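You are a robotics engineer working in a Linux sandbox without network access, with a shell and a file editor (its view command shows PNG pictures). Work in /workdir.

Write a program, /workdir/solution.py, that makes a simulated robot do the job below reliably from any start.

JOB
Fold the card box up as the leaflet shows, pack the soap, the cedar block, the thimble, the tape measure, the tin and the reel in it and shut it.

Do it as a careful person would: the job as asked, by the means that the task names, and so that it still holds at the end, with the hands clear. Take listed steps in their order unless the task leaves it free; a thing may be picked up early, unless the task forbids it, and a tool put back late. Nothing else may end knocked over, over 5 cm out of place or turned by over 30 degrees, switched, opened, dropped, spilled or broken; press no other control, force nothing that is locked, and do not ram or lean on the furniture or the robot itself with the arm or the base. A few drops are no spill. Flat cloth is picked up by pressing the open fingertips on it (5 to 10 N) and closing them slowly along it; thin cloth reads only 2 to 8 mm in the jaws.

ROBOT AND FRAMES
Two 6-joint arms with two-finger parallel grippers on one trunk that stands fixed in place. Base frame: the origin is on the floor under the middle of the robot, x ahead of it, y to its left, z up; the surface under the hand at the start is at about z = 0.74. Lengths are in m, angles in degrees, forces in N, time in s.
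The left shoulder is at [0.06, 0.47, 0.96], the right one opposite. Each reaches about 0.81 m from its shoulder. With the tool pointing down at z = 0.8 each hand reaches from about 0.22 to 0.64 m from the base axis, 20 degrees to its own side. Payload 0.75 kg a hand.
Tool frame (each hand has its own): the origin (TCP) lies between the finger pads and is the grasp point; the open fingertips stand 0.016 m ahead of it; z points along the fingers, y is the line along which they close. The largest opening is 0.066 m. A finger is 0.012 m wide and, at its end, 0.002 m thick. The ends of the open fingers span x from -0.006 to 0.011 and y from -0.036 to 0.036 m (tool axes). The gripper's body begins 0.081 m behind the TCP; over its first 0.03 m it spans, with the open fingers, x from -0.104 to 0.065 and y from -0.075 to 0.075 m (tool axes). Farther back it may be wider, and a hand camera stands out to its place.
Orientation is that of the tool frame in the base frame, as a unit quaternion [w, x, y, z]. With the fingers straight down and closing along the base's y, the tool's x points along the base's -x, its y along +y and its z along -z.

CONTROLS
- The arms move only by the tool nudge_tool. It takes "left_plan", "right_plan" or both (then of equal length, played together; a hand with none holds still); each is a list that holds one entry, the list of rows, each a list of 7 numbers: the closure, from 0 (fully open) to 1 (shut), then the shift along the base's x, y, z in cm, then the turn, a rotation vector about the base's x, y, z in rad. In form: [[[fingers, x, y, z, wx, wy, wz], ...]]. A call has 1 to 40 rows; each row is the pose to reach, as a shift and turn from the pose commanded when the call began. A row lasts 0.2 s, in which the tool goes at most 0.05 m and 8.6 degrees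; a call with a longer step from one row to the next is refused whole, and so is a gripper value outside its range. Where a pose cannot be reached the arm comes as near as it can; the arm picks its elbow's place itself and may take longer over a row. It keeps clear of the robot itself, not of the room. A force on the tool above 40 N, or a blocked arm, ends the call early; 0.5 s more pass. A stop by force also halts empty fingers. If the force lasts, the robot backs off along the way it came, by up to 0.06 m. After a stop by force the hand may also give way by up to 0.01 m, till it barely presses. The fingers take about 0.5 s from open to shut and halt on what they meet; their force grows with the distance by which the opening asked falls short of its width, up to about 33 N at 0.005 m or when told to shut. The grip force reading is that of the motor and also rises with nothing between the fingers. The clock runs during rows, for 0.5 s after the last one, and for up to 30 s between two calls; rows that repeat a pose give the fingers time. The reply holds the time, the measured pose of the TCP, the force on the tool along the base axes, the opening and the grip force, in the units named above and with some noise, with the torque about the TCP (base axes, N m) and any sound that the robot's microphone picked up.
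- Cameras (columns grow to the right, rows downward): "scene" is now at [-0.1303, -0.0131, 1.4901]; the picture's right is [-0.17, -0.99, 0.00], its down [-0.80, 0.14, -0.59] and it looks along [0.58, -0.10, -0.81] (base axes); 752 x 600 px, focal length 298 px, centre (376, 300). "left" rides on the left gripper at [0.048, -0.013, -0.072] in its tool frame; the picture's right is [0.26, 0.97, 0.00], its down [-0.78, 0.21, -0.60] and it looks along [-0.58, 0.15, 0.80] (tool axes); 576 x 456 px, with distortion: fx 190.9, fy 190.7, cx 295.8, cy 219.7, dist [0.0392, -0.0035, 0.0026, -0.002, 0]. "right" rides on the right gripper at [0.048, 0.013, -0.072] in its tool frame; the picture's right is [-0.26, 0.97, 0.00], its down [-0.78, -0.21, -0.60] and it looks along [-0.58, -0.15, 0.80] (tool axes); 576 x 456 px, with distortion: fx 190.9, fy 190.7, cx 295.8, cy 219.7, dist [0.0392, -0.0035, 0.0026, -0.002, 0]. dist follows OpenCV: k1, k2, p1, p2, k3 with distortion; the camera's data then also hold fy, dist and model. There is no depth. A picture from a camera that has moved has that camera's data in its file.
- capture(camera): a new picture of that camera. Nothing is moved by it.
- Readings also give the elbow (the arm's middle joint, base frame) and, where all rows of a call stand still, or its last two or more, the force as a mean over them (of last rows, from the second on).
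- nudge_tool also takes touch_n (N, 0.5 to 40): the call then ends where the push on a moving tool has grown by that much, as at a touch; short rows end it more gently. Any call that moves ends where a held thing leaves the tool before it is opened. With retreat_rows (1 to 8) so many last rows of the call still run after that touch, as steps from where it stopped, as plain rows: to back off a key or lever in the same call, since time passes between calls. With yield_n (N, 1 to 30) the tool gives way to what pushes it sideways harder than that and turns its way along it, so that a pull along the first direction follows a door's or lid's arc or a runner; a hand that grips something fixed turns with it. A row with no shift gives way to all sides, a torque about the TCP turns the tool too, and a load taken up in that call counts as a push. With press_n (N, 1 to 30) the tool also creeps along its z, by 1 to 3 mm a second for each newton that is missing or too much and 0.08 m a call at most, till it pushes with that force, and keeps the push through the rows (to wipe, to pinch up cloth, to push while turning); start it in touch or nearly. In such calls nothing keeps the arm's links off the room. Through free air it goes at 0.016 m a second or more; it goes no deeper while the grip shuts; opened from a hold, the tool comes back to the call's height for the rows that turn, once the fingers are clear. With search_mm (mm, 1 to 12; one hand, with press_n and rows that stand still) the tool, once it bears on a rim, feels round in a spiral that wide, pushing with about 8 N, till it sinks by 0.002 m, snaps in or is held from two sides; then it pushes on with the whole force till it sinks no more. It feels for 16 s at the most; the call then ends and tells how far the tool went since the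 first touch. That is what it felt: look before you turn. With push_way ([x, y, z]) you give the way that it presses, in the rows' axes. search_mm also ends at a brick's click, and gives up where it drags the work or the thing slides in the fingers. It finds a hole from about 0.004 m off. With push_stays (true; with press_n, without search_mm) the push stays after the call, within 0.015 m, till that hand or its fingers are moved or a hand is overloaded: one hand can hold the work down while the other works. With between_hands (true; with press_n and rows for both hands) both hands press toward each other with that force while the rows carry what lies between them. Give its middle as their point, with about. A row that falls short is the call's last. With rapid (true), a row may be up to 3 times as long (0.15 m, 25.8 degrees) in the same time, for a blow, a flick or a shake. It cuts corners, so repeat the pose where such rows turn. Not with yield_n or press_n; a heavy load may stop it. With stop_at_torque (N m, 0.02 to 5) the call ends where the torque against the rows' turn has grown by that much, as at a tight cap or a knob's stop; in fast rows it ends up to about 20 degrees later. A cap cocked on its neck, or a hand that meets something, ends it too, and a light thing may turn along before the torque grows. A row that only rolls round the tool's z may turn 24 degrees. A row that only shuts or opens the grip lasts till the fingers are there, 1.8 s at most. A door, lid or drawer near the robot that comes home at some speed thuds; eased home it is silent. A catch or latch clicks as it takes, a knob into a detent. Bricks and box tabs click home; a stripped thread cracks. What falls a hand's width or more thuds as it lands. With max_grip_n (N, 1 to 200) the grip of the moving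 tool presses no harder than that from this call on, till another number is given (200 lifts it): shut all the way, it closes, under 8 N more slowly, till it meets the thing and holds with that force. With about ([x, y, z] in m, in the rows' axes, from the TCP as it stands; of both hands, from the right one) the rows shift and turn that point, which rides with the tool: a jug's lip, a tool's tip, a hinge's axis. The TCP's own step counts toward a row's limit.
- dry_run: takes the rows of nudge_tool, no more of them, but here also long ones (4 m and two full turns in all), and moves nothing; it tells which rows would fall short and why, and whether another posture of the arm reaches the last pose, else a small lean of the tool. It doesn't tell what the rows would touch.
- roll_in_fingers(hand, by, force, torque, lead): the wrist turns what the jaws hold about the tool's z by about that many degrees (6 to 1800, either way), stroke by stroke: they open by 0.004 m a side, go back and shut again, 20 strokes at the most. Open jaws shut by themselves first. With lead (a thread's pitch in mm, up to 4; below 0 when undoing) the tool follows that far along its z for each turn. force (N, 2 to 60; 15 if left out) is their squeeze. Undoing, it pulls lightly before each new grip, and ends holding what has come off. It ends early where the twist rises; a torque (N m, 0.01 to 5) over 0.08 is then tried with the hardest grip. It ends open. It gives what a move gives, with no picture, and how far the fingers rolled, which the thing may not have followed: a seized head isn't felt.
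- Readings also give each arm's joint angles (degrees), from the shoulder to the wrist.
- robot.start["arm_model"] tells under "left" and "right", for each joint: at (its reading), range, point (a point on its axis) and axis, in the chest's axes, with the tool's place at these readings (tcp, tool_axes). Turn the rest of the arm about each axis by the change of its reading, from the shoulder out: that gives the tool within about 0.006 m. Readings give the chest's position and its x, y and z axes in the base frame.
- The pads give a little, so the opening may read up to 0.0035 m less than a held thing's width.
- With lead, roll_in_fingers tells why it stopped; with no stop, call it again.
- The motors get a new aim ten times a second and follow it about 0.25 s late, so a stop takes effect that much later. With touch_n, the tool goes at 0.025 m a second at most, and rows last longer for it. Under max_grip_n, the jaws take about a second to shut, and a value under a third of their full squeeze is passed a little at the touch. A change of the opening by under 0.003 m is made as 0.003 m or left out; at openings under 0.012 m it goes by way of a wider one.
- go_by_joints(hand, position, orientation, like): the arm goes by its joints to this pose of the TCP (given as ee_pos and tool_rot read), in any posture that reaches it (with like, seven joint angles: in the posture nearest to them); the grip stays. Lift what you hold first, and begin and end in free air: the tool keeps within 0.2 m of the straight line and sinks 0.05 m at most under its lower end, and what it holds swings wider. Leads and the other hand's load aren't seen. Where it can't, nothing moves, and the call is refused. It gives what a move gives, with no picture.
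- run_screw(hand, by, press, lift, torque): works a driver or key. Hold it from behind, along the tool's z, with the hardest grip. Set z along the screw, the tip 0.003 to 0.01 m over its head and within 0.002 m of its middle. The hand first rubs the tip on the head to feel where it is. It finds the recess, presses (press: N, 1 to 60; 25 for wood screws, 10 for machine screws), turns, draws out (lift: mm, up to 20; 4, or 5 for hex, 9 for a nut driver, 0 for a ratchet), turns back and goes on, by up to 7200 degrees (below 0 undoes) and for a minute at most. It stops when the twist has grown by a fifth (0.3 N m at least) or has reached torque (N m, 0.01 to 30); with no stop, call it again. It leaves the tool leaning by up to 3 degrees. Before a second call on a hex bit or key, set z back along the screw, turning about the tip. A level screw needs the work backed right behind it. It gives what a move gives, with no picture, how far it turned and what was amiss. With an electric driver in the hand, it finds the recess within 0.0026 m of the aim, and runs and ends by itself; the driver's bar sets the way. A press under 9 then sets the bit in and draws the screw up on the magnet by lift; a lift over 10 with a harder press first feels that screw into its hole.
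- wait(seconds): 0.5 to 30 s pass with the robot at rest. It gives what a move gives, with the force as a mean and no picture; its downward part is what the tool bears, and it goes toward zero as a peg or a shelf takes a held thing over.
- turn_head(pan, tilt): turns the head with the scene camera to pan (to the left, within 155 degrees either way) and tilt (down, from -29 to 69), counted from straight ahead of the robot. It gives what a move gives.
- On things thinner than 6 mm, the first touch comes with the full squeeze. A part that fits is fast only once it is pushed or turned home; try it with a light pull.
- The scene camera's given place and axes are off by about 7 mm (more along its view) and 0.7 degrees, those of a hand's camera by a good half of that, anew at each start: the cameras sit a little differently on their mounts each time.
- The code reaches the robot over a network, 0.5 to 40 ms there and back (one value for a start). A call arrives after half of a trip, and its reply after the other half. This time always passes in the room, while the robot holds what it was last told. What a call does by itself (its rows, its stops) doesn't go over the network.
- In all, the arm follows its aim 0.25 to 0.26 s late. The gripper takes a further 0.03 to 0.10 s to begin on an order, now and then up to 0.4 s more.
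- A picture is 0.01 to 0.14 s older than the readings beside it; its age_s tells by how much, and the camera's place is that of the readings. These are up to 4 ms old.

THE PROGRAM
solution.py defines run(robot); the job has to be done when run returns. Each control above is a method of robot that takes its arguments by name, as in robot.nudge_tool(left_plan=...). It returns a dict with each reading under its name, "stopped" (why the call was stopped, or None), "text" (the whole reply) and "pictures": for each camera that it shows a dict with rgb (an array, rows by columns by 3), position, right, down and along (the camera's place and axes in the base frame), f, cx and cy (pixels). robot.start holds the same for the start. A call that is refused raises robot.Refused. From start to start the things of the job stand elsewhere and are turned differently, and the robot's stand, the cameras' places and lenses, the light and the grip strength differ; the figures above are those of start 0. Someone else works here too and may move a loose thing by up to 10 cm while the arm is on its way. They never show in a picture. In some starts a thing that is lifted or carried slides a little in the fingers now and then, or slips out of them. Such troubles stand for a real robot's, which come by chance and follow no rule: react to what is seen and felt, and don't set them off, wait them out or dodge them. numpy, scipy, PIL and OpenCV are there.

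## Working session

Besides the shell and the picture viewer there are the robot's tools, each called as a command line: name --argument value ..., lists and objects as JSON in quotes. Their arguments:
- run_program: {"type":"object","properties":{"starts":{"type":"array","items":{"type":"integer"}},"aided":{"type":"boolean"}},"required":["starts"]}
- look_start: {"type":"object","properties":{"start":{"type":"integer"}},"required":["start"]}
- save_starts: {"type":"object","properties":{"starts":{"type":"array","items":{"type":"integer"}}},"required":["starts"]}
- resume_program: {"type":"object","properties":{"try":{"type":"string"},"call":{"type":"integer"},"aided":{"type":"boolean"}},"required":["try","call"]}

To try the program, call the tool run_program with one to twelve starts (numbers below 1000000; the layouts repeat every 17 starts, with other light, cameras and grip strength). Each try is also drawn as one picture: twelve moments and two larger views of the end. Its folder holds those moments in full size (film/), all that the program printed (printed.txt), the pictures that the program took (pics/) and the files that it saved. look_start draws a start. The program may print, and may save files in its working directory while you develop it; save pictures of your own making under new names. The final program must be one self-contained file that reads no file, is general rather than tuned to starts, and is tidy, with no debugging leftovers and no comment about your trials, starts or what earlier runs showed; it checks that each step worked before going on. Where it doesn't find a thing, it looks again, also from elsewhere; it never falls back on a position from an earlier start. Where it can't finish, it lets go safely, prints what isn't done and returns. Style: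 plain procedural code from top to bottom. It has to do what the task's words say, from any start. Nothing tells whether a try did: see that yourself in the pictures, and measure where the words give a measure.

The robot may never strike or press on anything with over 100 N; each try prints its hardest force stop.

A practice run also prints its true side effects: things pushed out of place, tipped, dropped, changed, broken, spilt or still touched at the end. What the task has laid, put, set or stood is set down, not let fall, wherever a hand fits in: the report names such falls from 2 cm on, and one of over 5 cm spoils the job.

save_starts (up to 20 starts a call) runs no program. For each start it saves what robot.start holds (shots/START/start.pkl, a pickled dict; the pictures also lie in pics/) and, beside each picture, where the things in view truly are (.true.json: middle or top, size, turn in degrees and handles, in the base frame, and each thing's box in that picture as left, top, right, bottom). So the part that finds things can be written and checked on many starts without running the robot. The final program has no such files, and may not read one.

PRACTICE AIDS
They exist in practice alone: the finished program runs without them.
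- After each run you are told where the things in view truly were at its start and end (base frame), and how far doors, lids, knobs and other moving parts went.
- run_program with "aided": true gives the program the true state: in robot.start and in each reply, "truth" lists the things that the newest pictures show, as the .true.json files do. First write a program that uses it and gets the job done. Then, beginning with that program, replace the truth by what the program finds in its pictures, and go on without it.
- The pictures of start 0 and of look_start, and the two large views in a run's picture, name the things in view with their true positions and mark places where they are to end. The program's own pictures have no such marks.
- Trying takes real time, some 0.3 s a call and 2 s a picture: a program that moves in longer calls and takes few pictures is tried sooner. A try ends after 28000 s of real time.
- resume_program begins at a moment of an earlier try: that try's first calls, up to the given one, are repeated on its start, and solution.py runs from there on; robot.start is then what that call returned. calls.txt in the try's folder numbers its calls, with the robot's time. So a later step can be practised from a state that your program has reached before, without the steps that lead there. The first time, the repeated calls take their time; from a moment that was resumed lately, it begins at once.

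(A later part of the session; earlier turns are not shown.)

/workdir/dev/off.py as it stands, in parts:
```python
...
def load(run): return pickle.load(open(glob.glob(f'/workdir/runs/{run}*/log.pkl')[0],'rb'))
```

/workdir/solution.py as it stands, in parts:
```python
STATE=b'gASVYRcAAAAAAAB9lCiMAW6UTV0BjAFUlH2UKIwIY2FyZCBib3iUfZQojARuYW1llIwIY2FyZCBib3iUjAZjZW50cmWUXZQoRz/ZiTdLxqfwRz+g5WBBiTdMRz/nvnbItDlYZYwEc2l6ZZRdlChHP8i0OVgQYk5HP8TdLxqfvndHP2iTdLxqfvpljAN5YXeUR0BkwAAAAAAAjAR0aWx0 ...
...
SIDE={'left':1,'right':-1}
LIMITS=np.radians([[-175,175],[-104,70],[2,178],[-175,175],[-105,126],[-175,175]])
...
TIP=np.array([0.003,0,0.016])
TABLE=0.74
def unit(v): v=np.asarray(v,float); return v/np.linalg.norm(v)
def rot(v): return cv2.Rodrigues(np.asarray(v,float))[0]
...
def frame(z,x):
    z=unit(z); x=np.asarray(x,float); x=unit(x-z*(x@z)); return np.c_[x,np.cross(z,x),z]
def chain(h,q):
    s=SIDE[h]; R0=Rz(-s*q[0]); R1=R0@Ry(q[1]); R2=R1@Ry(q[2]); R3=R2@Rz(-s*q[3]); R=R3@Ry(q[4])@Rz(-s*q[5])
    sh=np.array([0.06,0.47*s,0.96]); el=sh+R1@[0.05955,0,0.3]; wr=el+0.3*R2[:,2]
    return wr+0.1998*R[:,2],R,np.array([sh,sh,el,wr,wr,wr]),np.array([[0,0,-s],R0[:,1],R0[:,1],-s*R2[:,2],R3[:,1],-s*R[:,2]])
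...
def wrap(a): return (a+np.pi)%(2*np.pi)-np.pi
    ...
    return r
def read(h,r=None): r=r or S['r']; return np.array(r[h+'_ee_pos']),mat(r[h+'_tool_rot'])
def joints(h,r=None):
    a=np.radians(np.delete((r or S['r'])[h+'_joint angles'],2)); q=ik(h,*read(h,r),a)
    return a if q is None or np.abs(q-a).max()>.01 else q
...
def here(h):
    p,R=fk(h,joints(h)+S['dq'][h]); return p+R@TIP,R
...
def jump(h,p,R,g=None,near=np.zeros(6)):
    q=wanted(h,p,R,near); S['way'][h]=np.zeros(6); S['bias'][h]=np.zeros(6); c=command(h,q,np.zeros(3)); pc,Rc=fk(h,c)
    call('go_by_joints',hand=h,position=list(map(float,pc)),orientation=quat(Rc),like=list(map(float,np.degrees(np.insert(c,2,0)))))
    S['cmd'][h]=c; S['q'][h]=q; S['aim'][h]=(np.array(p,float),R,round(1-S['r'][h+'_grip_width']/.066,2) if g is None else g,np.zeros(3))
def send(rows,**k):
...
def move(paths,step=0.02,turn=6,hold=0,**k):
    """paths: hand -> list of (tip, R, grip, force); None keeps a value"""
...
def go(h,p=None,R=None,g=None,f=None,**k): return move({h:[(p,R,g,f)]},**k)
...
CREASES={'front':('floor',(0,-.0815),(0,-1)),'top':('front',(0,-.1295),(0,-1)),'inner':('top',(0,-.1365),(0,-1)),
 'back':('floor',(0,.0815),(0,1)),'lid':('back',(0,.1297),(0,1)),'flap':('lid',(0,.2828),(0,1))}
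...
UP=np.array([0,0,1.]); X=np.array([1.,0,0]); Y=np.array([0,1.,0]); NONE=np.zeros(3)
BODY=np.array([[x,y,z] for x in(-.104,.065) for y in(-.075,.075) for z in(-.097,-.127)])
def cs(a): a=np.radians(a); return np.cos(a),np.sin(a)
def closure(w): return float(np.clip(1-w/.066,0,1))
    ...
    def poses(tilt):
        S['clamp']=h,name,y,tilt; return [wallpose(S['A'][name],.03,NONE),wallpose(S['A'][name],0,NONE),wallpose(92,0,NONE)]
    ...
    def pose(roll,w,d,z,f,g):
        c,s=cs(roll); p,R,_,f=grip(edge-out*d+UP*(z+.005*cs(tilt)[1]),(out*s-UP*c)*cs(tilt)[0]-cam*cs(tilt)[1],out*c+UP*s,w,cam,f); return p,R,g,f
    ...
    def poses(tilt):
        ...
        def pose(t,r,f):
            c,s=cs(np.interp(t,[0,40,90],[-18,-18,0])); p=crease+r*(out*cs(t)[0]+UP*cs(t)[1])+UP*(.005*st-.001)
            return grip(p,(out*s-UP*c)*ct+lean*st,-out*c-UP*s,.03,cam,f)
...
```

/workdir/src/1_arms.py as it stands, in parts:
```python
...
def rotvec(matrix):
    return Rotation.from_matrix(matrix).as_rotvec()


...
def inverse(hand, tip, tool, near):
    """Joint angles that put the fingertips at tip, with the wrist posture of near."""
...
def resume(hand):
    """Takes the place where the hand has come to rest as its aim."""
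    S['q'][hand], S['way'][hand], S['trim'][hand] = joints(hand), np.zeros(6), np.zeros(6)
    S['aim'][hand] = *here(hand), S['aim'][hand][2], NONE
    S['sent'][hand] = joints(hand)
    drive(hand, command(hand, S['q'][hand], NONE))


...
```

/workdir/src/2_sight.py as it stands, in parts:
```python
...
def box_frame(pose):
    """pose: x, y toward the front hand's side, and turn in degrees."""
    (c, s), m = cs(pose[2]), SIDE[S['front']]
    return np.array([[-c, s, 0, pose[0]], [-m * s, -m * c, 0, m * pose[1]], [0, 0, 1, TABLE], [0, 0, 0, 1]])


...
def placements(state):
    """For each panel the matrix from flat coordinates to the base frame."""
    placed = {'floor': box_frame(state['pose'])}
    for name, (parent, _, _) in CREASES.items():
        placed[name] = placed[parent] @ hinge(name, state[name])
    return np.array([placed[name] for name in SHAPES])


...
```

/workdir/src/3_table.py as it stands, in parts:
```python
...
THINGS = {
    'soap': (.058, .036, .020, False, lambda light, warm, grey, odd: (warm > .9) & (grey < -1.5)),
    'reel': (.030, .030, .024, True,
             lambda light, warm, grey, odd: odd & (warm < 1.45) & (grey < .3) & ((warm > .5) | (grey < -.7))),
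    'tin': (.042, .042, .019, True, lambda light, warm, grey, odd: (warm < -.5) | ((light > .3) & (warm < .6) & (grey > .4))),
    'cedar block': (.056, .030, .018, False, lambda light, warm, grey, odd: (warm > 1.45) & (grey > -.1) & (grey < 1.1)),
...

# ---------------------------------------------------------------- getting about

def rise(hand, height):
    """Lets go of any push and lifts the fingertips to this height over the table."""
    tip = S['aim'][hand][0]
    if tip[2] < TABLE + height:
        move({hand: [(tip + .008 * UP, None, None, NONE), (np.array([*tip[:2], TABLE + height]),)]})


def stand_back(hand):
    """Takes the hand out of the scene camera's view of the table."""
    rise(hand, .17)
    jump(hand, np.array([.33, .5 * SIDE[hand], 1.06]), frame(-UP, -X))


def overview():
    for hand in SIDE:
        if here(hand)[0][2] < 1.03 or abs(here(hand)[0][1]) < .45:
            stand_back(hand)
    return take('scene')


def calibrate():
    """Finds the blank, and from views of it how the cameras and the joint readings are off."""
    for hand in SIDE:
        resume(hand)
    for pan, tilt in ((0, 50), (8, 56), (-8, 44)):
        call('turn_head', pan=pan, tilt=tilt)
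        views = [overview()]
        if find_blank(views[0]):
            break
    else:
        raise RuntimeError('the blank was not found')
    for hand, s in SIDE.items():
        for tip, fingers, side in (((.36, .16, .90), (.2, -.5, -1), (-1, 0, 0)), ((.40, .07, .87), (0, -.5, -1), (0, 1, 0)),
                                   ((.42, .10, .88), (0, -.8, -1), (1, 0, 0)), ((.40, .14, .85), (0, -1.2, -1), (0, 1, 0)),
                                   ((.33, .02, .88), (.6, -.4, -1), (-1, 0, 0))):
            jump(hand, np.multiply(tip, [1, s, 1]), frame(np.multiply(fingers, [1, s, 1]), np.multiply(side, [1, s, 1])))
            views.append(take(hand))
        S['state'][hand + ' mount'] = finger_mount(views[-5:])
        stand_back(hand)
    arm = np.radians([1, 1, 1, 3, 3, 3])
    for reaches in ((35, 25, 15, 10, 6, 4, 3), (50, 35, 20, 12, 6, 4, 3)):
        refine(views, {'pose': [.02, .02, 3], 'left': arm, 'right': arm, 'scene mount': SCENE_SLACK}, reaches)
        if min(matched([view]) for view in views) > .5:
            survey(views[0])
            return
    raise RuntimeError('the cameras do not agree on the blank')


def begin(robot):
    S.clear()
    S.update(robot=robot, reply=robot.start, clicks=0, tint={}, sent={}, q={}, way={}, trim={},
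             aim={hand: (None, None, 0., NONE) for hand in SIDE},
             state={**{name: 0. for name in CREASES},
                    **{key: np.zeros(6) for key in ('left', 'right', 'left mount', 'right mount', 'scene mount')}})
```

```bash
cd /workdir; python3 - <<'E'
s=open('src/3_table.py').read()
a=s.index("# ---------------------------------------------------------------- getting about")
open('src/3_table.py','w').write(s[:a])
rest=s[a:]
cal=rest[rest.index("def calibrate"):rest.index("def begin")]
open('src/4_about.py','w').write('''# ---------------------------------------------------------------- getting about

def clear_height():
    """How high over the table the fingertips travel, given how tall the box is."""
    if 'pose' not in S['state']:
        return .17
    return max(.13, np.einsum('pj,pkj->pk', placements(S['state'])[:, 2], CORNERS).max() - TABLE + .08)


def way_up(hand, pose, straight):
    """Two poses over this one: straight up, and at travelling height drawn toward the shoulder."""
    tip, tool = pose[:2]
    more = max(0, TABLE + clear_height() - tip[2] - straight)
    inward = unit([.06 - tip[0], .47 * SIDE[hand] - tip[1], 0])
    return [(tip + straight * UP, tool), (tip + (straight + more) * UP + .3 * more * inward, tool)]


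def posture(hand, poses):
    """Joint angles from which the arm can go through these poses clear of the furniture, or None."""
    for twist in (0, np.pi):
        path = [np.array([0, 0, 0, twist, 0, 0])]
        for tip, tool, *_ in poses:
            q = inverse(hand, tip, tool, path[-1])
            x, y, z = (tip + BODY @ tool.T).T
            if (q is None or np.any(q < LIMITS[:, 0] + .09) or np.any(q > LIMITS[:, 1] - .08) or abs(q[4]) < .25
                    or (len(path) > 1 and (np.abs(q - path[-1]).max() > 2 or q[4] * path[-1][4] < 0))
                    or z.min() < TABLE + .004 or np.any((x < .195) & (z < .85))
                    or np.any((x > S['leaflet'] + .2 * (z - TABLE) - .005) & (np.abs(y) < .25))):
                break
            path.append(q)
        else:
            return path[1]
    return None


def choose(hand, options, poses, straight=.05):
    """The poses of the first option that the arm can reach from above."""
    for option in options:
        path = poses(option)
        near = posture(hand, way_up(hand, path[0], straight)[::-1] + path)
        if near is not None:
            S['approach'] = near, straight
            return path
    raise RuntimeError(f'the {hand} hand finds no way to reach its work')


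def leave(hand, straight=.05):
    """Lets go of any push and lifts the hand to travelling height."""
    tip = S['aim'][hand][0]
    if tip[2] < TABLE + clear_height() - .005:
        straight = min(straight, TABLE + clear_height() - tip[2])
        move({hand: [(tip + .005 * UP, None, None, NONE)] + way_up(hand, S['aim'][hand], straight)}, step=.03)


def arrive(hand, pose, gap=0):
    """Comes from above to the first pose of the path last chosen, stopping gap short of it."""
    near, straight = S['approach']
    low, high = way_up(hand, pose, straight)
    leave(hand)
    jump(hand, *high, near)
    move({hand: [(*high, pose[2]), low, (pose[0] + gap * UP,)]}, step=.03)
    settle(hand)


def stand_back(hand):
    """Takes the hand out of the scene camera's view of the table."""
    tip = here(hand)[0]
    if tip[2] < 1.03 or abs(tip[1]) < .45:
        leave(hand)
        jump(hand, np.array([.33, .5 * SIDE[hand], 1.06]), frame(-UP, -X))


def overview():
    for hand in SIDE:
        stand_back(hand)
    return take('scene')


'''+cal)
E
cat > src/5_things.py <<'E'
# ---------------------------------------------------------------- moving the things

def at(*point):
    """A point of the box frame in the base frame."""
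    return box_frame(S['state']['pose'])[:3] @ [*point, 1]


def toward(vector):
    """A direction of the box frame in the base frame."""
    return box_frame(S['state']['pose'])[:3, :3] @ vector


def spot_things(view):
    """Notes where the scene picture shows the things that are not packed yet."""
    for name in THINGS:
        spot = None if name in S['packed'] else locate(name, view)
        if spot is not None:
            S['spots'][name] = spot
        else:
            S['spots'].pop(name, None)


def seek(name):
    """Finds a thing with the scene camera, or else with the hands' cameras."""
    spot_things(overview())
    for hand, s in SIDE.items():
        for x, y in ((.40, .36), (.52, .36), (.48, .12), (.27, .30)):
            if name not in S['spots']:
                leave(hand)
                jump(hand, np.array([x, s * y, TABLE + clear_height() + .03]), frame(np.array([.3, -s * .2, -1]), -X))
                spot = locate(name, take(hand), np.array([x + .07, s * y]))
                if spot is not None:
                    S['spots'][name] = spot
        stand_back(hand)
    if name not in S['spots']:
        raise RuntimeError(f'the {name} was not found')


def room(name, point):
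    """How far a point of the table is from the other things."""
    return min([np.linalg.norm(spot[:2] - point[:2]) - .55 * THINGS[other][0]
                for other, spot in S['spots'].items() if other != name], default=1)


def grasps(name, spot):
    """Ways to take a thing, the best first: tool axes, the width taken and the jaws' direction in degrees."""
    length, breadth, _, is_round, _ = THINGS[name]
    ways = [(breadth, a) for a in (90, 60, 120, 30, 150, 0)] if is_round else [(breadth, spot[2] + 90), (length, spot[2])]
    found = []
    for span, angle in ways:
        jaws = np.array([*cs(angle), 0])
        gap = min(room(name, spot + s * jaws * min(OPEN, span + .026) / 2) for s in (1, -1))
        for tilt in (0, 10, -10, 20, -20, 30, -30, 38, -38, 45, -45):
            fingers = np.cross(jaws, UP) * cs(tilt)[1] - UP * cs(tilt)[0]
            cost = abs(tilt) + 50 * (span > breadth) + 6000 * max(0, .018 - gap)
            found += [(cost, frame(fingers, s * np.cross(jaws, fingers)), span, angle) for s in (1, -1)]
    return [way[1:] for way in sorted(found, key=lambda way: way[0])]


def parking_places(name, hand):
    """Free places beside the working area, the nearest first."""
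    ends = S['ends'][0] + .05, S['ends'][1] - .05
    places = [np.array([x, y, TABLE]) for x in np.arange(max(.31, S['edge'] + .06), .58, .03)
              for y in SIDE[hand] * np.array([.40, .43, .46, .49]) if ends[0] < y < ends[1]]
    return sorted((p for p in places if room(name, p) > .055), key=lambda p: np.linalg.norm(p[:2] - S['spots'][name][:2]))


def carrying_path(name, spot, tool, place, turn, height):
    """Poses from over the thing down to it, across at this height and down to its place."""
    low = (.004 if name == 'tape measure' else .006) * UP + .005 * abs(tool[2, 0]) * UP + .004 * tool[:, 2] * [1, 1, 0]
    start, end = np.array([*spot[:2], TABLE]) + low, place + rot(turn * UP) @ low
    across = [(start + t * (end - start) + height * UP, rot(t * turn * UP) @ tool) for t in np.linspace(0, 1, 7)]
    return [(start - .07 * tool[:, 2], tool), (start, tool)] + across + [(end, across[-1][1])]


def plan_carry(name, hand, places, line, height):
    """A grasp and a path to one of the places, where the thing lies along line (degrees), or None."""
    spot = S['spots'][name]
    for tool, span, angle in grasps(name, spot):
        if posture(hand, carrying_path(name, spot, tool, np.array([*spot[:2], TABLE]), 0, .03)[:3]) is None:
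            continue
        lengthwise = span > THINGS[name][1]
        turn = wrap(2 * np.radians(line + 90 * (not lengthwise) - angle)) / 2
        turns = [turn, turn - np.pi * np.sign(turn)]
        if places[0][2] == TABLE:
            turns += [0, .6, -.6, 1.2, -1.2]
        elif lengthwise:
            continue
        for turn in turns:
            for place in places:
                path = carrying_path(name, spot, tool, place, turn, height)
                near = posture(hand, way_up(hand, path[0], .02)[::-1] + path)
                if near is not None:
                    S['approach'] = near, .02
                    return path, span
    return None


def carry(name, hand, planner):
    """Takes a thing where the hand's camera last saw it and sets it down as the planner says."""
    plan = planner()
    for _ in range(4):
        if plan is None:
            return False
        expected, grip = S['spots'][name], closure(plan[1] + .026)
        arrive(hand, (*plan[0][0], grip))
        spot = locate(name, take(hand), expected)
        if spot is None:
            raise RuntimeError(f'the {name} is not where it was seen')
        S['spots'][name] = spot
        plan = planner()
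        if plan and np.linalg.norm(spot[:2] - expected[:2]) < .02 and np.trace(plan[0][0][1].T @ S['aim'][hand][1]) > 2.8:
            break
    else:
        raise RuntimeError(f'the {name} is not seen twice at one place')
    path, span = plan
    move({hand: [path[0], (path[1][0] - .02 * path[1][1][:, 2],)]}, step=.015)
    settle(hand)
    go(hand, path[1][0], step=.008)
    go(hand, grip=1., hold=2, max_grip_n=10)
    if not -.007 < width(hand) - span < .008:
        raise RuntimeError(f'the {name} is not in the fingers')
    S['holding'] = hand
    move({hand: path[2:-1] + [(path[-1][0] + .02 * UP,)]}, loaded=True)
    settle(hand)
    if width(hand) < span - .008:
        raise RuntimeError(f'the {name} has slipped out')
    go(hand, path[-1][0], push=-1.5 * UP, step=.004, hold=1)
    go(hand, grip=closure(width(hand) + .011), push=NONE, hold=2)
    S['holding'] = None
    S['spots'][name] = np.array([*path[-1][0][:2], 0])
    leave(hand, .06)
    return True


def nearest_hand(name):
    return 'left' if S['spots'][name][1] > 0 else 'right'


def set_aside(name):
    if name not in S['spots']:
        seek(name)
    hand = nearest_hand(name)
    if not carry(name, hand, lambda: plan_carry(name, hand, parking_places(name, hand)[:12], 0, .04)):
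        raise RuntimeError(f'the {name} is out of reach')


def clear_table():
    """Sets aside what stands where the box is to be folded."""
    for _ in range(3):
        spot_things(overview())
        for name in THINGS:
            if name not in S['spots']:
                seek(name)
        in_the_way = [name for name, spot in S['spots'].items() if abs(spot[1]) < .365]
        if not in_the_way:
            return True
        for name in in_the_way:
            set_aside(name)
    return False


E
cat > src/8_main.py <<'E'
# ---------------------------------------------------------------- the job

def begin(robot):
    S.clear()
    S.update(robot=robot, reply=robot.start, clicks=0, tint={}, sent={}, q={}, way={}, trim={}, spots={}, packed=[],
             holding=None, aim={hand: (None, None, 0., NONE) for hand in SIDE},
             state={**{name: 0. for name in CREASES},
                    **{key: np.zeros(6) for key in ('left', 'right', 'left mount', 'right mount', 'scene mount')}})


E
cat > dev/hook.py <<'E'


# ================= DEV HOOK (not part of the final program)
import pickle, os, time, traceback, base64
D={'n':0,'T':{},'f':open('log.txt','w'),'marks':{}}
os.makedirs('dv',exist_ok=True); np.set_printoptions(precision=3,suppress=True,linewidth=200)
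def log(*a): D['f'].write('%d %.0fs '%(D['n'],S['reply'].get('clock',0))+' '.join(str(x) for x in a)+'\n'); D['f'].flush()
_call=call
def call(name,**k):
    try: r=_call(name,**k)
    except RuntimeError as e: D['n']+=1; log('REFUSED',str(e)[:200]); raise
    D['n']+=1
    for t in r.get('truth') or []: D['T'][t['name']]=dict(t,n=D['n'])
    for l in r['text'].split('\n'):
        if l.split(':')[0].split('_')[0] not in('clock','left','right','chest position','chest axes','head pan, tilt','taken','truth','stops so far','stops') and 'allow a turn' not in l and 'stops so far' not in l: log('   !',l[:130])
    if name=='capture':
        pickle.dump(dict(cam=k['camera'],n=D['n'],pic=r['pictures'][k['camera']],r={a:b for a,b in S['reply'].items() if a not in('pictures','text','truth')},truth=r.get('truth'),
          S={a:b for a,b in S.items() if a not in('robot','reply')}),open('dv/%04d.pkl'%D['n'],'wb'))
    return r
TN={'front':'front wall','top':'wall top','inner':'inner wall','back':'back wall','lid':'lid','flap':'lid flap'}
def tname(n):
    if n in TN: return 'card box '+TN[n]
    near='right' if S['front']=='left' else 'left'
    return 'card box '+n.replace('near',near).replace('far',OTHER[near]).replace('wing','lid wing')
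def short(n): return n.replace(' front ear','FE').replace(' back ear','BE').replace('near','n').replace('far','f').replace(' side','S').replace(' wing','W')
def report(tag,since,names=None):
    st=S['state']; o=[]; b=D['T'].get('card box')
    for n in CREASES:
        t=D['T'].get(tname(n)); t=t['now'] if t and t['n']>since else None
        if names is not None and n in names or (t is not None and abs(t-st[n])>5) or (names is None and st[n]): o.append('%s %.0f'%(short(n),st[n])+('?' if t is None else '(%.0f)'%t))
    e=''
    if b and b['n']>since:
        m=SIDE[S['front']]; tr=np.array([b['centre'][0],m*b['centre'][1],m*((b['yaw']+(0 if m>0 else 180))%360-180)]); e='err %.0f %.0f %.1f'%tuple((st['pose']-tr)*[1000,1000,1])+(' tilt %d'%b['tilt'] if b['tilt'] else '')
    log(tag,'%.3f %.3f %.1f'%tuple(st['pose']),e,'|',' '.join(o))
if 'look' in globals():
    _look=look
    def look(*a,**k):
        n=D['n']; t=time.process_time(); r=_look(*a,**k); report('look %.2f'%r,n,list(a[1]) if len(a)>1 else []); return r
_locate=locate
def locate(name,view,near=None,**k):
    r=_locate(name,view,near,**k); t=D['T'].get(name)
    if r is None or view['name']!='scene' or (t and np.linalg.norm(r[:2]-t['centre'][:2])>.007):
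        log('locate',name,view['name'],r,'' if r is None or not t else 'err %s %s'%(np.round(1000*(r[:2]-t['centre'][:2]),1),'' if THINGS[name][3] else round((r[2]-t['yaw']+90)%180-90)),'' if not t else t['centre'] if r is None else '', 'TILT' if t and t['tilt']>5 else '')
    return r
_choose=choose
def choose(hand,options,poses,*a,**k):
    def p(o): D['o']=o; return poses(o)
    r=_choose(hand,options,p,*a,**k); log('   chose',D['o']); return r
def status(h,tag=''):
    B=box_frame(S['state']['pose'])[:3,:3]; p=here(h)[0]
    log('  ',tag,h[0],'tip',np.round(1000*B.T@(p-at(0,0,0)),1),'err',np.round(1000*B.T@(p-S['aim'][h][0]),1),'F',np.round(B.T@S['reply'][h+'_force']),'w',width(h))
def mark(name):
    D['marks'][name]=pickle.dumps(({k:v for k,v in S.items() if k not in('robot','reply')},D['n'])); pickle.dump(D['marks'],open('marks.pkl','wb')); log('MARK',name)
def restore(robot):
    s,D['n']=pickle.loads(base64.b64decode(STATE)); S.update(s); S.update(robot=robot,reply=robot.start)
def print(*a): log('PRINT',*a)
E
cat > dev/x.py <<'E'
def run(robot):
    begin(robot); t=time.time()
    try:
        calibrate(); report('calibrated',0); log(np.degrees(S['state']['left']),np.degrees(S['state']['right']),S['state']['scene mount'],'%.3f %.3f'%(S['edge'],S['leaflet']),time.time()-t)
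        mark('cal'); log(clear_table(),time.time()-t)
    except Exception: log(traceback.format_exc()[-500:])
E
cat > dev/mk.sh <<'E'
#!/bin/bash
# mk.sh [dev files] : sources + hook + given dev files -> solution.py
cd /workdir/dev; cat ../src/[1-9]_*.py hook.py "$@" > ../solution.py; python3 -m py_compile ../solution.py
E
cat > dev/l.sh <<'E'
#!/bin/bash
# l.sh N [grep -v pattern]: logs of the last N runs
for d in $(ls -d /workdir/runs/* | tail -${1:-1}); do echo "== $(basename $d)"; grep -vE "${2:-^$}" $d/log.txt | cut -c1-190; done
E
cat > dev/sim.py <<'E'
# a robot without physics that moves as told: for reach checks and syntax
exec(open('/workdir/dev/off.py').read())
class Mock:
    class Refused(Exception): pass
    def __init__(s):
        s.q={h:np.radians([45,8,85,0,88,45.]) for h in SIDE}; s.g={h:0. for h in SIDE}; s.t=0; s.calls=0; s.w=None; s.start=s.reply()
    def reply(s):
        r=dict(clock=s.t,text='',stopped=None); s.calls+=1
        for h in SIDE:
            p,R=chain(h,s.q[h])[:2]; x,y,z,w=Rotation.from_matrix(R).as_quat()
            r.update({h+'_ee_pos':p,h+'_tool_rot':[w,x,y,z],h+'_joint angles':np.degrees(np.insert(s.q[h],2,0)),h+'_force':[0,0,0],h+'_grip_width':max(s.w or 0,.066*(1-s.g[h]))})
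        return r
    def go_by_joints(s,hand,position,orientation,like): s.q[hand]=np.radians(np.delete(like,2)); s.t+=2.5; return s.reply()
    def nudge_tool(s,**k):
        for h in SIDE:
            if h+'_plan' in k:
                p,R=chain(h,s.q[h])[:2]; last=np.zeros(7); n=len(k[h+'_plan'][0])
                for w in np.array(k[h+'_plan'][0]):
                    if np.linalg.norm(w[1:4]-last[1:4])>5 or np.linalg.norm(rotvec(rot(w[4:])@rot(last[4:]).T))>.15: raise s.Refused('row too long %s'%(w-last))
                    last=w; Q=rot(w[4:])@R; s.q[h]=inverse(h,p+w[1:4]/100+Q@TIP,Q,s.q[h]); s.g[h]=w[0]
                    if s.q[h] is None: raise s.Refused('beyond reach')
        s.t+=.5+.2*n; return s.reply()
    def wait(s,seconds): s.t+=seconds; return s.reply()
def settle(*a,**k): pass
def take(c): return None
def status(*a): pass
def log(*a): pass
def mark(*a): pass
def setup(pose,front='left',edge=.25,leaflet=.68,**A):
    begin(Mock()); S.update(front=front,lid=OTHER[front],edge=edge,leaflet=leaflet,ends=(-.6,.5)); S['state'].update({k.replace('_',' '):v for k,v in A.items()},pose=np.array(pose,float))
    for h in SIDE: resume(h); stand_back(h)
E
cat > /tmp/t4.py <<'E'
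exec(open('/workdir/dev/sim.py').read())
LAY=[(.243,.642,.56),(.249,.669,.51),(.234,.675,.55),(.252,.654,.57),(.237,.678,.55),(.225,.627,.5),(.279,.666,.53),(.246,.684,.54),(.276,.711,.59),(.324,.729,.53),(.24,.663,.53),(.273,.717,.59),(.291,.717,.64),(.237,.699,.65),(.225,.609,.53),(.21,.606,.53),(.216,.63,.57)]
def locate(name,view,near=None): S['robot'].w=None; return S['spots'][name]
def width(h): return SP[0]
_p=plan_carry; SP=[0]
def plan_carry(*a):
    r=_p(*a)
    if r: SP[0]=r[1]; SP.append('%.0f/%d'%(np.degrees(np.arccos(-r[0][0][1][2,2])),1000*r[1]))
    return r
for i in range(17):
    T={}
    for c in('scene','left','right'): T.update({t['name']:t for t in json.load(open(f'/workdir/shots/{i}/pics/000_{c}.true.json'))['things']})
    setup([.43,0,0],edge=LAY[i][0],leaflet=LAY[i][1]); S['ends']=(-.56,LAY[i][2]); S['spots']={n:np.array([*T[n]['centre'][:2],T[n]['yaw']]) for n in THINGS}; o=''; t=time.process_time()
    for n in THINGS:
        try: set_aside(n); o+=' %s %s'%(n[:3],SP[-1])
        except RuntimeError as e: o+=' [%s]'%e
    print(i,o,'%.1f %.0f'%(time.process_time()-t,S['robot'].t))
E
python3 /tmp/t4.py
```

```text
0  soa 0/36 ree 0/30 tin 0/42 ced 0/30 tap 0/46 thi 30/19 0.3 104Traceback (most recent call last):
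  File "/tmp/t4.py", line 15, in <module>
    try: set_aside(n); o+=' %s %s'%(n[:3],SP[-1])
         ~~~~~~~~~^^^
  File "/workdir/src/5_things.py", line 144, in set_aside
    if not carry(name, hand, lambda: plan_carry(name, hand, parking_places(name, hand)[:12], 0, .04)):
           ~~~~~^^^^^^^^^^^^^^^^^^^^^^^^^^^^^^^^^^^^^^^^^^^^^^^^^^^^^^^^^^^^^^^^^^^^^^^^^^^^^^^^^^^^^
  File "/workdir/src/5_things.py", line 101, in carry
    plan = planner()
  File "/workdir/src/5_things.py", line 144, in <lambda>
    if not carry(name, hand, lambda: plan_carry(name, hand, parking_places(name, hand)[:12], 0, .04)):
                                     ~~~~~~~~~~^^^^^^^^^^^^^^^^^^^^^^^^^^^^^^^^^^^^^^^^^^^^^^^^^^^^^
  File "/tmp/t4.py", line 7, in plan_carry
    r=_p(*a)
  File "/workdir/src/5_things.py", line 85, in plan_carry
    if places[0][2] == TABLE:
       ~~~~~~^^^
IndexError: list index out of range
```

```bash
cd /workdir; python3 - <<'E'
s=open('src/5_things.py').read()
s=s.replace("np.arange(max(.31, S['edge'] + .06), .58, .03)","np.arange(max(.29, S['edge'] + .05), .63, .015)").replace("np.array([.40, .43, .46, .49])","np.array([.40, .425, .45, .48])").replace("ends = S['ends'][0] + .05, S['ends'][1] - .05","ends = S['ends'][0] + .045, S['ends'][1] - .045")
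s=s.replace("        if places[0][2] == TABLE:\n","        if all(place[2] == TABLE for place in places):\n").replace("parking_places(name, hand)[:12]","parking_places(name, hand)[:30:2]")
open('src/5_things.py','w').write(s)
E
python3 /tmp/t4.py
```

```text
0  soa 0/36 ree 0/30 tin 0/42 ced 0/30 tap 0/46 thi 30/19 0.3 103
1  soa 0/36 ree 0/30 tin 45/42 ced 0/30 tap 0/46 thi 0/19 0.3 103
2  soa 0/36 ree 0/30 tin 0/42 ced 0/30 tap 0/46 thi 38/19 0.3 99
3  soa 0/36 ree 0/30 tin 0/42 ced 0/30 tap 0/46 thi 20/19 0.3 104
4  soa 0/36 ree 0/30 tin 10/42 ced 0/30 tap 0/46 thi 0/19 0.3 105
5  soa 0/36 ree 10/30 tin 0/42 ced 10/30 tap 0/46 thi 0/19 0.2 99
6  soa 0/36 ree 0/30 tin 0/42 ced 0/30 tap 20/46 thi 0/19 0.3 102
7  soa 0/36 ree 0/30 tin 0/42 ced 0/30 tap 0/46 thi 0/19 0.3 102
8  soa 0/36 ree 0/30 tin 0/42 ced 0/30 tap 10/46 thi 0/19 0.3 104
9  soa 0/36 ree 0/30 tin 20/42 ced 20/56 tap 0/46 thi 0/19 0.3 103
10  soa 10/36 ree 0/30 tin 0/42 ced 0/30 tap 0/46 thi 0/19 0.3 107
11  soa 0/36 ree 0/30 tin 38/42 ced 0/30 tap 10/46 thi 38/19 0.5 105
12  soa 0/36 ree 0/30 tin 0/42 ced 0/30 tap 0/46 thi 20/19 0.2 98
13  soa 0/36 ree 38/30 tin 0/42 ced 0/30 tap 30/46 thi 0/19 0.4 107
14  soa 0/36 ree 0/30 tin 0/42 ced 0/30 tap 0/46 thi 0/19 0.2 99
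15  soa 0/36 ree 0/30 tin 0/42 ced 0/30 tap 0/46 thi 0/19 0.3 101
16  soa 10/36 ree 0/30 tin 0/42 ced 0/30 tap 0/46 thi 0/19 0.4 101
```

```bash
cd /workdir; cat > /tmp/t5.py <<'E'
exec(open('/workdir/dev/sim.py').read())
setup([.43,0,0])
for hand,s in SIDE.items():
  for tip, fingers, side in (((.36, .16, .90), (.2, -.5, -1), (-1, 0, 0)), ((.40, .07, .87), (0, -.5, -1), (0, 1, 0)),
                                   ((.42, .10, .88), (0, -.8, -1), (1, 0, 0)), ((.40, .14, .85), (0, -1.2, -1), (0, 1, 0)),
                                   ((.33, .02, .88), (.6, -.4, -1), (-1, 0, 0))):
    jump(hand, np.multiply(tip, [1, s, 1]), frame(np.multiply(fingers, [1, s, 1]), np.multiply(side, [1, s, 1]))); print(np.round(np.degrees(S['q'][hand])))
E
python3 /tmp/t5.py | head -5; dev/mk.sh x.py
```

```text
[ 39.   6. 117.  24.  34.  24.]
[ 42.  27.  90.  27.  48. -63.]
Traceback (most recent call last):
  File "/tmp/t5.py", line 7, in <module>
    jump(hand, np.multiply(tip, [1, s, 1]), frame(np.multiply(fingers, [1, s, 1]), np.multiply(side, [1, s, 1]))); print(np.round(np.degrees(S['q'][hand])))
    ~~~~^^^^^^^^^^^^^^^^^^^^^^^^^^^^^^^^^^^^^^^^^^^^^^^^^^^^^^^^^^^^^^^^^^^^^^^^^^^^^^^^^^^^^^^^^^^^^^^^^^^^^^^^^
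  File "/workdir/src/1_arms.py", line 161, in jump
    reply = drive(hand, command(hand, q, NONE))
                        ~~~~~~~^^^^^^^^^^^^^^^
  File "/workdir/src/1_arms.py", line 144, in command
    raise RuntimeError(f'a joint of the {hand} arm is at its end')
RuntimeError: a joint of the left arm is at its end
```

```bash
cd /workdir; sed -i 's/((.42, .10, .88), (0, -.8, -1), (1, 0, 0))/((.42, .10, .88), (0, -.8, -1), (1, 1.2, 0))/' /tmp/t5.py src/4_about.py; python3 /tmp/t5.py | head -5; dev/mk.sh x.py
```

```text
[ 39.   6. 117.  24.  34.  24.]
[ 42.  27.  90.  27.  48. -63.]
[  33.   24.   99.   48.   45. -134.]
[  26.   24.  114.   75.   46. -122.]
[ 66.  21. 102. -37.  31. 100.]
```

run_program --starts '[0,1,6,9,13]' --aided true

```text
start 0: the program ran to its end; ended at 45 s after 38 calls; force stops 0; side effects: care soap is still touched; picture: runs/069_start0/film.png
truly, at the start (base frame, m): card box middle [0.425, 0.047, 0.741], turned 144.0 degrees; soap middle [0.531, 0.334, 0.75], turned 32.0 degrees; card box inside top [0.424, 0.046, 0.743], turned 144.0 degrees; cedar block middle [0.473, -0.372, 0.749], turned -135.0 degrees; thimble middle [0.721, -0.424, 0.751], turned 57.0 degrees; tape measure middle [0.518, -0.258, 0.748], turned 41.0 degrees; tin middle [0.446, 0.262, 0.749], turned 106.0 degrees; reel middle [0.571, 0.256, 0.752], turned 67.0 degrees; drum head middle [0.368, -0.855, 0.749], turned -90.0 degrees; card box right side middle [0.328, 0.118, 0.741], turned to 0.0 degrees (shut 90.0, open 0.0); drum shell middle [0.565, -0.82, 0.802], turned -90.0 degrees; card box right front ear middle [0.392, 0.205, 0.741], turned to -0.0 degrees (shut 90.0, open 0.0); card box right back ear middle [0.266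, 0.034, 0.741], turned to 0.0 degrees (shut 90.0, open 0.0); card box front wall middle [0.488, 0.132, 0.741], turned to -0.0 degrees (shut 90.0, open 0.0); card box wall top middle [0.504, 0.154, 0.741], turned to -0.0 degrees (shut 90.0, open 0.0); card box inner wall middle [0.52, 0.176, 0.741], turned to -0.0 degrees (shut 90.0, open 0.0)
truly, at the end (base frame, m): card box middle [0.425, 0.047, 0.741], turned 144.0 degrees; soap middle [0.53, 0.333, 0.75], turned 32.0 degrees; card box inside top [0.424, 0.046, 0.743], turned 144.0 degrees; cedar block middle [0.473, -0.372, 0.749], turned -135.0 degrees; thimble middle [0.721, -0.424, 0.751], turned 57.0 degrees; tape measure middle [0.518, -0.258, 0.748], turned 41.0 degrees; tin middle [0.446, 0.262, 0.749], turned 106.0 degrees; reel middle [0.571, 0.256, 0.752], turned 67.0 degrees; card box inner wall middle [0.52, 0.176, 0.741], turned to -0.0 degrees (shut 90.0, open 0.0); card box wall top middle [0.504, 0.154, 0.741], turned to -0.0 degrees (shut 90.0, open 0.0); card box right front ear middle [0.392, 0.205, 0.741], turned to -0.0 degrees (shut 90.0, open 0.0); card box front wall middle [0.488, 0.132, 0.741], turned to -0.0 degrees (shut 90.0, open 0.0); card box left front ear middle [0.586, 0.062, 0.741], turned to -0.0 degrees (shut 90.0, open 0.0); card box right side middle [0.328, 0.118, 0.741], turned to 0.0 degrees (shut 90.0, open 0.0); card box left side middle [0.522, -0.025, 0.741], turned to 0.0 degrees (shut 90.0, open 0.0); card box right back ear middle [0.266, 0.034, 0.741], turned to 0.0 degrees (shut 90.0, open 0.0)
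truly, parts that move: card box right side turns from 90 (shut) to 0 (open) degrees: 0 at the start, 0 to 0 on the way, 0 at the end; card box right front ear turns from 90 (shut) to 0 (open) degrees: -0 at the start, -0 to -0 on the way, -0 at the end; card box right back ear turns from 90 (shut) to 0 (open) degrees: 0 at the start, 0 to 0 on the way, 0 at the end; card box front wall turns from 90 (shut) to 0 (open) degrees: -0 at the start, -0 to -0 on the way, -0 at the end; card box wall top turns from 90 (shut) to 0 (open) degrees: -0 at the start, -0 to -0 on the way, -0 at the end; card box inner wall turns from 90 (shut) to 0 (open) degrees: -0 at the start, -0 to -0 on the way, -0 at the end; card box back wall turns from 90 (shut) to 0 (open) degrees: -0 at the start, -0 to -0 on the way, -0 at the end; card box left front ear turns from 90 (shut) to 0 (open) degrees: -0 at the start, -0 to -0 on the way, -0 at the end

start 1: the program ran to its end; ended at 133 s after 98 calls; force stops 0; side effects: none; picture: runs/069_start1/film.png
truly, at the start (base frame, m): card box middle [0.418, -0.011, 0.741], turned -164.0 degrees; soap middle [0.49, 0.216, 0.75], turned 140.0 degrees; card box inside top [0.418, -0.013, 0.743], turned -164.0 degrees; cedar block middle [0.421, -0.495, 0.749], turned 135.0 degrees; thimble middle [0.299, -0.313, 0.751], turned -119.0 degrees; tape measure middle [0.541, -0.481, 0.748], turned 35.0 degrees; tin middle [0.646, 0.115, 0.749], turned 18.0 degrees; reel middle [0.335, 0.228, 0.752], turned 76.0 degrees; card box wall top middle [0.381, 0.117, 0.741], turned to -0.0 degrees (shut 90.0, open 0.0); card box front wall middle [0.389, 0.091, 0.741], turned to -0.0 degrees (shut 90.0, open 0.0); card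 box inner wall middle [0.374, 0.143, 0.741], turned to 0.0 degrees (shut 90.0, open 0.0); card box right front ear middle [0.272, 0.059, 0.741], turned to -0.0 degrees (shut 90.0, open 0.0); card box right side middle [0.302, -0.044, 0.741], turned to 0.0 degrees (shut 90.0, open 0.0); card box right lid wing middle [0.368, -0.243, 0.741], turned to 0.0 degrees (shut 90.0, open 0.0); card box left front ear middle [0.504, 0.125, 0.741], turned to -0.0 degrees (shut 90.0, open 0.0); card box right back ear middle [0.33, -0.145, 0.741], turned to 0.0 degrees (shut 90.0, open 0.0)
truly, at the end (base frame, m): card box middle [0.418, -0.011, 0.741], turned -164.0 degrees; soap middle [0.483, 0.401, 0.75], turned 0.0 degrees; card box inside top [0.418, -0.013, 0.743], turned -164.0 degrees; cedar block middle [0.421, -0.495, 0.749], turned 135.0 degrees; thimble middle [0.298, -0.404, 0.751], turned -119.0 degrees; tape measure middle [0.541, -0.481, 0.748], turned 35.0 degrees; tin middle [0.618, 0.399, 0.749], turned 52.0 degrees; reel middle [0.335, 0.402, 0.752], turned 77.0 degrees; card box lid flap middle [0.5, -0.302, 0.741], turned to 0.0 degrees (shut 90.0, open 0.0); card box right lid wing middle [0.368, -0.243, 0.741], turned to 0.0 degrees (shut 90.0, open 0.0)
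truly, parts that move: card box wall top turns from 90 (shut) to 0 (open) degrees: -0 at the start, -0 to -0 on the way, -0 at the end; card box front wall turns from 90 (shut) to 0 (open) degrees: -0 at the start, -0 to -0 on the way, -0 at the end; card box inner wall turns from 90 (shut) to 0 (open) degrees: 0 at the start, 0 to 0 on the way, 0 at the end; card box right front ear turns from 90 (shut) to 0 (open) degrees: -0 at the start, -0 to -0 on the way, -0 at the end; card box right side turns from 90 (shut) to 0 (open) degrees: 0 at the start, 0 to 0 on the way, 0 at the end; card box right lid wing turns from 90 (shut) to 0 (open) degrees: 0 at the start, 0 to 0 on the way, 0 at the end; card box left front ear turns from 90 (shut) to 0 (open) degrees: -0 at the start, -0 to -0 on the way, -0 at the end; card box right back ear turns from 90 (shut) to 0 (open) degrees: 0 at the start, 0 to 0 on the way, 0 at the end

start 6: the program ran to its end; ended at 64 s after 47 calls; force stops 0; side effects: none; picture: runs/069_start6/film.png
truly, at the start (base frame, m): card box middle [0.452, -0.073, 0.741], turned 12.0 degrees; soap middle [0.428, 0.318, 0.75], turned 37.0 degrees; card box inside top [0.452, -0.071, 0.743], turned 12.0 degrees; cedar block middle [0.617, -0.493, 0.749], turned -94.0 degrees; thimble middle [0.487, -0.321, 0.751], turned 158.0 degrees; tape measure middle [0.703, -0.363, 0.748], turned 53.0 degrees; tin middle [0.392, 0.415, 0.749], turned 146.0 degrees; reel middle [0.343, 0.308, 0.752], turned -77.0 degrees; card box left lid wing middle [0.301, 0.109, 0.741], turned to 0.0 degrees (shut 90.0, open 0.0); card box lid middle [0.41, 0.129, 0.741], turned to 0.0 degrees (shut 90.0, open 0.0); card box left back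 ear middle [0.313, 0.005, 0.741], turned to 0.0 degrees (shut 90.0, open 0.0); card box lid flap middle [0.391, 0.223, 0.741], turned to 0.0 degrees (shut 90.0, open 0.0); card box back wall middle [0.431, 0.03, 0.741], turned to -0.0 degrees (shut 90.0, open 0.0); card box left side middle [0.334, -0.098, 0.741], turned to 0.0 degrees (shut 90.0, open 0.0); card box left front ear middle [0.356, -0.203, 0.741], turned to -0.0 degrees (shut 90.0, open 0.0); card box right lid wing middle [0.518, 0.154, 0.741], turned to 0.0 degrees (shut 90.0, open 0.0)
truly, at the end (base frame, m): card box middle [0.452, -0.073, 0.741], turned 12.0 degrees; soap middle [0.477, 0.405, 0.75], turned -180.0 degrees; card box inside top [0.452, -0.071, 0.743], turned 12.0 degrees; cedar block middle [0.617, -0.493, 0.749], turned -94.0 degrees; thimble middle [0.487, -0.321, 0.751], turned 158.0 degrees; tape measure middle [0.703, -0.363, 0.748], turned 53.0 degrees; tin middle [0.392, 0.415, 0.749], turned 146.0 degrees; reel middle [0.435, 0.308, 0.752], turned -74.0 degrees; card box lid flap middle [0.391, 0.223, 0.741], turned to 0.0 degrees (shut 90.0, open 0.0); card box lid middle [0.41, 0.129, 0.741], turned to 0.0 degrees (shut 90.0, open 0.0); card box left lid wing middle [0.301, 0.109, 0.741], turned to 0.0 degrees (shut 90.0, open 0.0); card box right lid wing middle [0.518, 0.154, 0.741], turned to 0.0 degrees (shut 90.0, open 0.0); card box back wall middle [0.431, 0.03, 0.741], turned to -0.0 degrees (shut 90.0, open 0.0); card box left back ear middle [0.313, 0.005, 0.741], turned to 0.0 degrees (shut 90.0, open 0.0); card box right back ear middle [0.549, 0.054, 0.741], turned to 0.0 degrees (shut 90.0, open 0.0); card box left side middle [0.334, -0.098, 0.741],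 turned to 0.0 degrees (shut 90.0, open 0.0)
truly, parts that move: card box left lid wing turns from 90 (shut) to 0 (open) degrees: 0 at the start, 0 to 0 on the way, 0 at the end; card box lid turns from 90 (shut) to 0 (open) degrees: 0 at the start, 0 to 0 on the way, 0 at the end; card box left back ear turns from 90 (shut) to 0 (open) degrees: 0 at the start, 0 to 0 on the way, 0 at the end; card box lid flap turns from 90 (shut) to 0 (open) degrees: 0 at the start, 0 to 0 on the way, 0 at the end; card box back wall turns from 90 (shut) to 0 (open) degrees: -0 at the start, -0 to -0 on the way, -0 at the end; card box left side turns from 90 (shut) to 0 (open) degrees: 0 at the start, 0 to 0 on the way, 0 at the end; card box left front ear turns from 90 (shut) to 0 (open) degrees: -0 at the start, -0 to -0 on the way, -0 at the end; card box right lid wing turns from 90 (shut) to 0 (open) degrees: 0 at the start, 0 to 0 on the way, 0 at the end

start 9: the program ran to its end; ended at 124 s after 96 calls; force stops 0; side effects: none; picture: runs/069_start9/film.png
truly, at the start (base frame, m): card box middle [0.477, -0.007, 0.741], turned 171.0 degrees; soap middle [0.47, 0.279, 0.75], turned -73.0 degrees; card box inside top [0.476, -0.009, 0.743], turned 171.0 degrees; cedar block middle [0.652, -0.227, 0.749], turned 110.0 degrees; thimble middle [0.511, -0.423, 0.751], turned 9.0 degrees; tape measure middle [0.599, -0.387, 0.748], turned 6.0 degrees; tin middle [0.652, 0.231, 0.749], turned 102.0 degrees; reel middle [0.55, 0.23, 0.752], turned 82.0 degrees; card box right lid wing middle [0.335, -0.197, 0.741], turned to 0.0 degrees (shut 90.0, open 0.0); card box lid middle [0.445, -0.211, 0.741], turned to -0.0 degrees (shut 90.0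, open 0.0); card box lid flap middle [0.43, -0.306, 0.741], turned to 0.0 degrees (shut 90.0, open 0.0); card box right back ear middle [0.342, -0.093, 0.741], turned to 0.0 degrees (shut 90.0, open 0.0); card box back wall middle [0.46, -0.112, 0.741], turned to -0.0 degrees (shut 90.0, open 0.0); card box left lid wing middle [0.554, -0.231, 0.741], turned to 0.0 degrees (shut 90.0, open 0.0); card box right side middle [0.357, 0.011, 0.741], turned to 0.0 degrees (shut 90.0, open 0.0); card box left back ear middle [0.58, -0.13, 0.741], turned to 0.0 degrees (shut 90.0, open 0.0)
truly, at the end (base frame, m): card box middle [0.477, -0.007, 0.741], turned 171.0 degrees; soap middle [0.463, 0.408, 0.75], turned -179.0 degrees; card box inside top [0.476, -0.009, 0.743], turned 171.0 degrees; cedar block middle [0.629, -0.477, 0.749], turned -180.0 degrees; thimble middle [0.511, -0.423, 0.751], turned 9.0 degrees; tape measure middle [0.599, -0.387, 0.748], turned 6.0 degrees; tin middle [0.613, 0.46, 0.749], turned 102.0 degrees; reel middle [0.558, 0.409, 0.752], turned 81.0 degrees; card box lid flap middle [0.43, -0.306, 0.741], turned to 0.0 degrees (shut 90.0, open 0.0)
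truly, parts that move: card box right lid wing turns from 90 (shut) to 0 (open) degrees: 0 at the start, 0 to 0 on the way, 0 at the end; card box lid turns from 90 (shut) to 0 (open) degrees: -0 at the start, -0 to -0 on the way, -0 at the end; card box lid flap turns from 90 (shut) to 0 (open) degrees: 0 at the start, 0 to 0 on the way, 0 at the end; card box right back ear turns from 90 (shut) to 0 (open) degrees: 0 at the start, 0 to 0 on the way, 0 at the end; card box back wall turns from 90 (shut) to 0 (open) degrees: -0 at the start, -0 to -0 on the way, -0 at the end; card box left lid wing turns from 90 (shut) to 0 (open) degrees: 0 at the start, 0 to 0 on the way, 0 at the end; card box right side turns from 90 (shut) to 0 (open) degrees: 0 at the start, 0 to 0 on the way, 0 at the end; card box left back ear turns from 90 (shut) to 0 (open) degrees: 0 at the start, 0 to 0 on the way, 0 at the end

start 13: the program ran to its end; ended at 33 s after 29 calls; force stops 0; side effects: none; picture: runs/069_start13/film.png
truly, at the start (base frame, m): card box middle [0.447, 0.075, 0.741], turned 166.0 degrees; soap middle [0.505, 0.413, 0.75], turned 101.0 degrees; card box inside top [0.446, 0.073, 0.743], turned 166.0 degrees; cedar block middle [0.357, -0.328, 0.749], turned -131.0 degrees; thimble middle [0.526, -0.262, 0.751], turned -92.0 degrees; tape measure middle [0.698, -0.305, 0.748], turned 48.0 degrees; tin middle [0.289, 0.393, 0.749], turned 140.0 degrees; reel middle [0.643, 0.093, 0.752], turned 53.0 degrees; card box lid middle [0.397, -0.125, 0.741], turned to 0.0 degrees (shut 90.0, open 0.0); card box lid flap middle [0.374, -0.219, 0.741], turned to 0.0 degrees (shut 90.0, open 0.0); card box right lid wing middle [0.289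, -0.102, 0.741], turned to 0.0 degrees (shut 90.0, open 0.0); card box right front ear middle [0.356, 0.208, 0.741], turned to -0.0 degrees (shut 90.0, open 0.0); card box left lid wing middle [0.503, -0.155, 0.741], turned to 0.0 degrees (shut 90.0, open 0.0); card box back wall middle [0.421, -0.028, 0.741], turned to -0.0 degrees (shut 90.0, open 0.0); card box wall top middle [0.479, 0.204, 0.741], turned to -0.0 degrees (shut 90.0, open 0.0); card box front wall middle [0.472, 0.177, 0.741], turned to -0.0 degrees (shut 90.0, open 0.0)
truly, at the end (base frame, m): card box middle [0.447, 0.075, 0.741], turned 166.0 degrees; soap middle [0.505, 0.413, 0.75], turned 101.0 degrees; card box inside top [0.446, 0.073, 0.743], turned 166.0 degrees; cedar block middle [0.357, -0.328, 0.749], turned -131.0 degrees; thimble middle [0.526, -0.262, 0.751], turned -92.0 degrees; tape measure middle [0.698, -0.305, 0.748], turned 48.0 degrees; tin middle [0.289, 0.393, 0.749], turned 140.0 degrees; reel middle [0.643, 0.093, 0.752], turned 53.0 degrees; drum head middle [0.368, -0.755, 0.749], turned -90.0 degrees; drum shell middle [0.565, -0.72, 0.802], turned -90.0 degrees; card box lid flap middle [0.374, -0.219, 0.741], turned to 0.0 degrees (shut 90.0, open 0.0); card box right front ear middle [0.356, 0.208, 0.741], turned to -0.0 degrees (shut 90.0, open 0.0)
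truly, parts that move: card box lid turns from 90 (shut) to 0 (open) degrees: 0 at the start, 0 to 0 on the way, 0 at the end; card box lid flap turns from 90 (shut) to 0 (open) degrees: 0 at the start, 0 to 0 on the way, 0 at the end; card box right lid wing turns from 90 (shut) to 0 (open) degrees: 0 at the start, 0 to 0 on the way, 0 at the end; card box right front ear turns from 90 (shut) to 0 (open) degrees: -0 at the start, -0 to -0 on the way, -0 at the end; card box left lid wing turns from 90 (shut) to 0 (open) degrees: 0 at the start, 0 to 0 on the way, 0 at the end; card box back wall turns from 90 (shut) to 0 (open) degrees: -0 at the start, -0 to -0 on the way, -0 at the end; card box wall top turns from 90 (shut) to 0 (open) degrees: -0 at the start, -0 to -0 on the way, -0 at the end; card box front wall turns from 90 (shut) to 0 (open) degrees: -0 at the start, -0 to -0 on the way, -0 at the end
```

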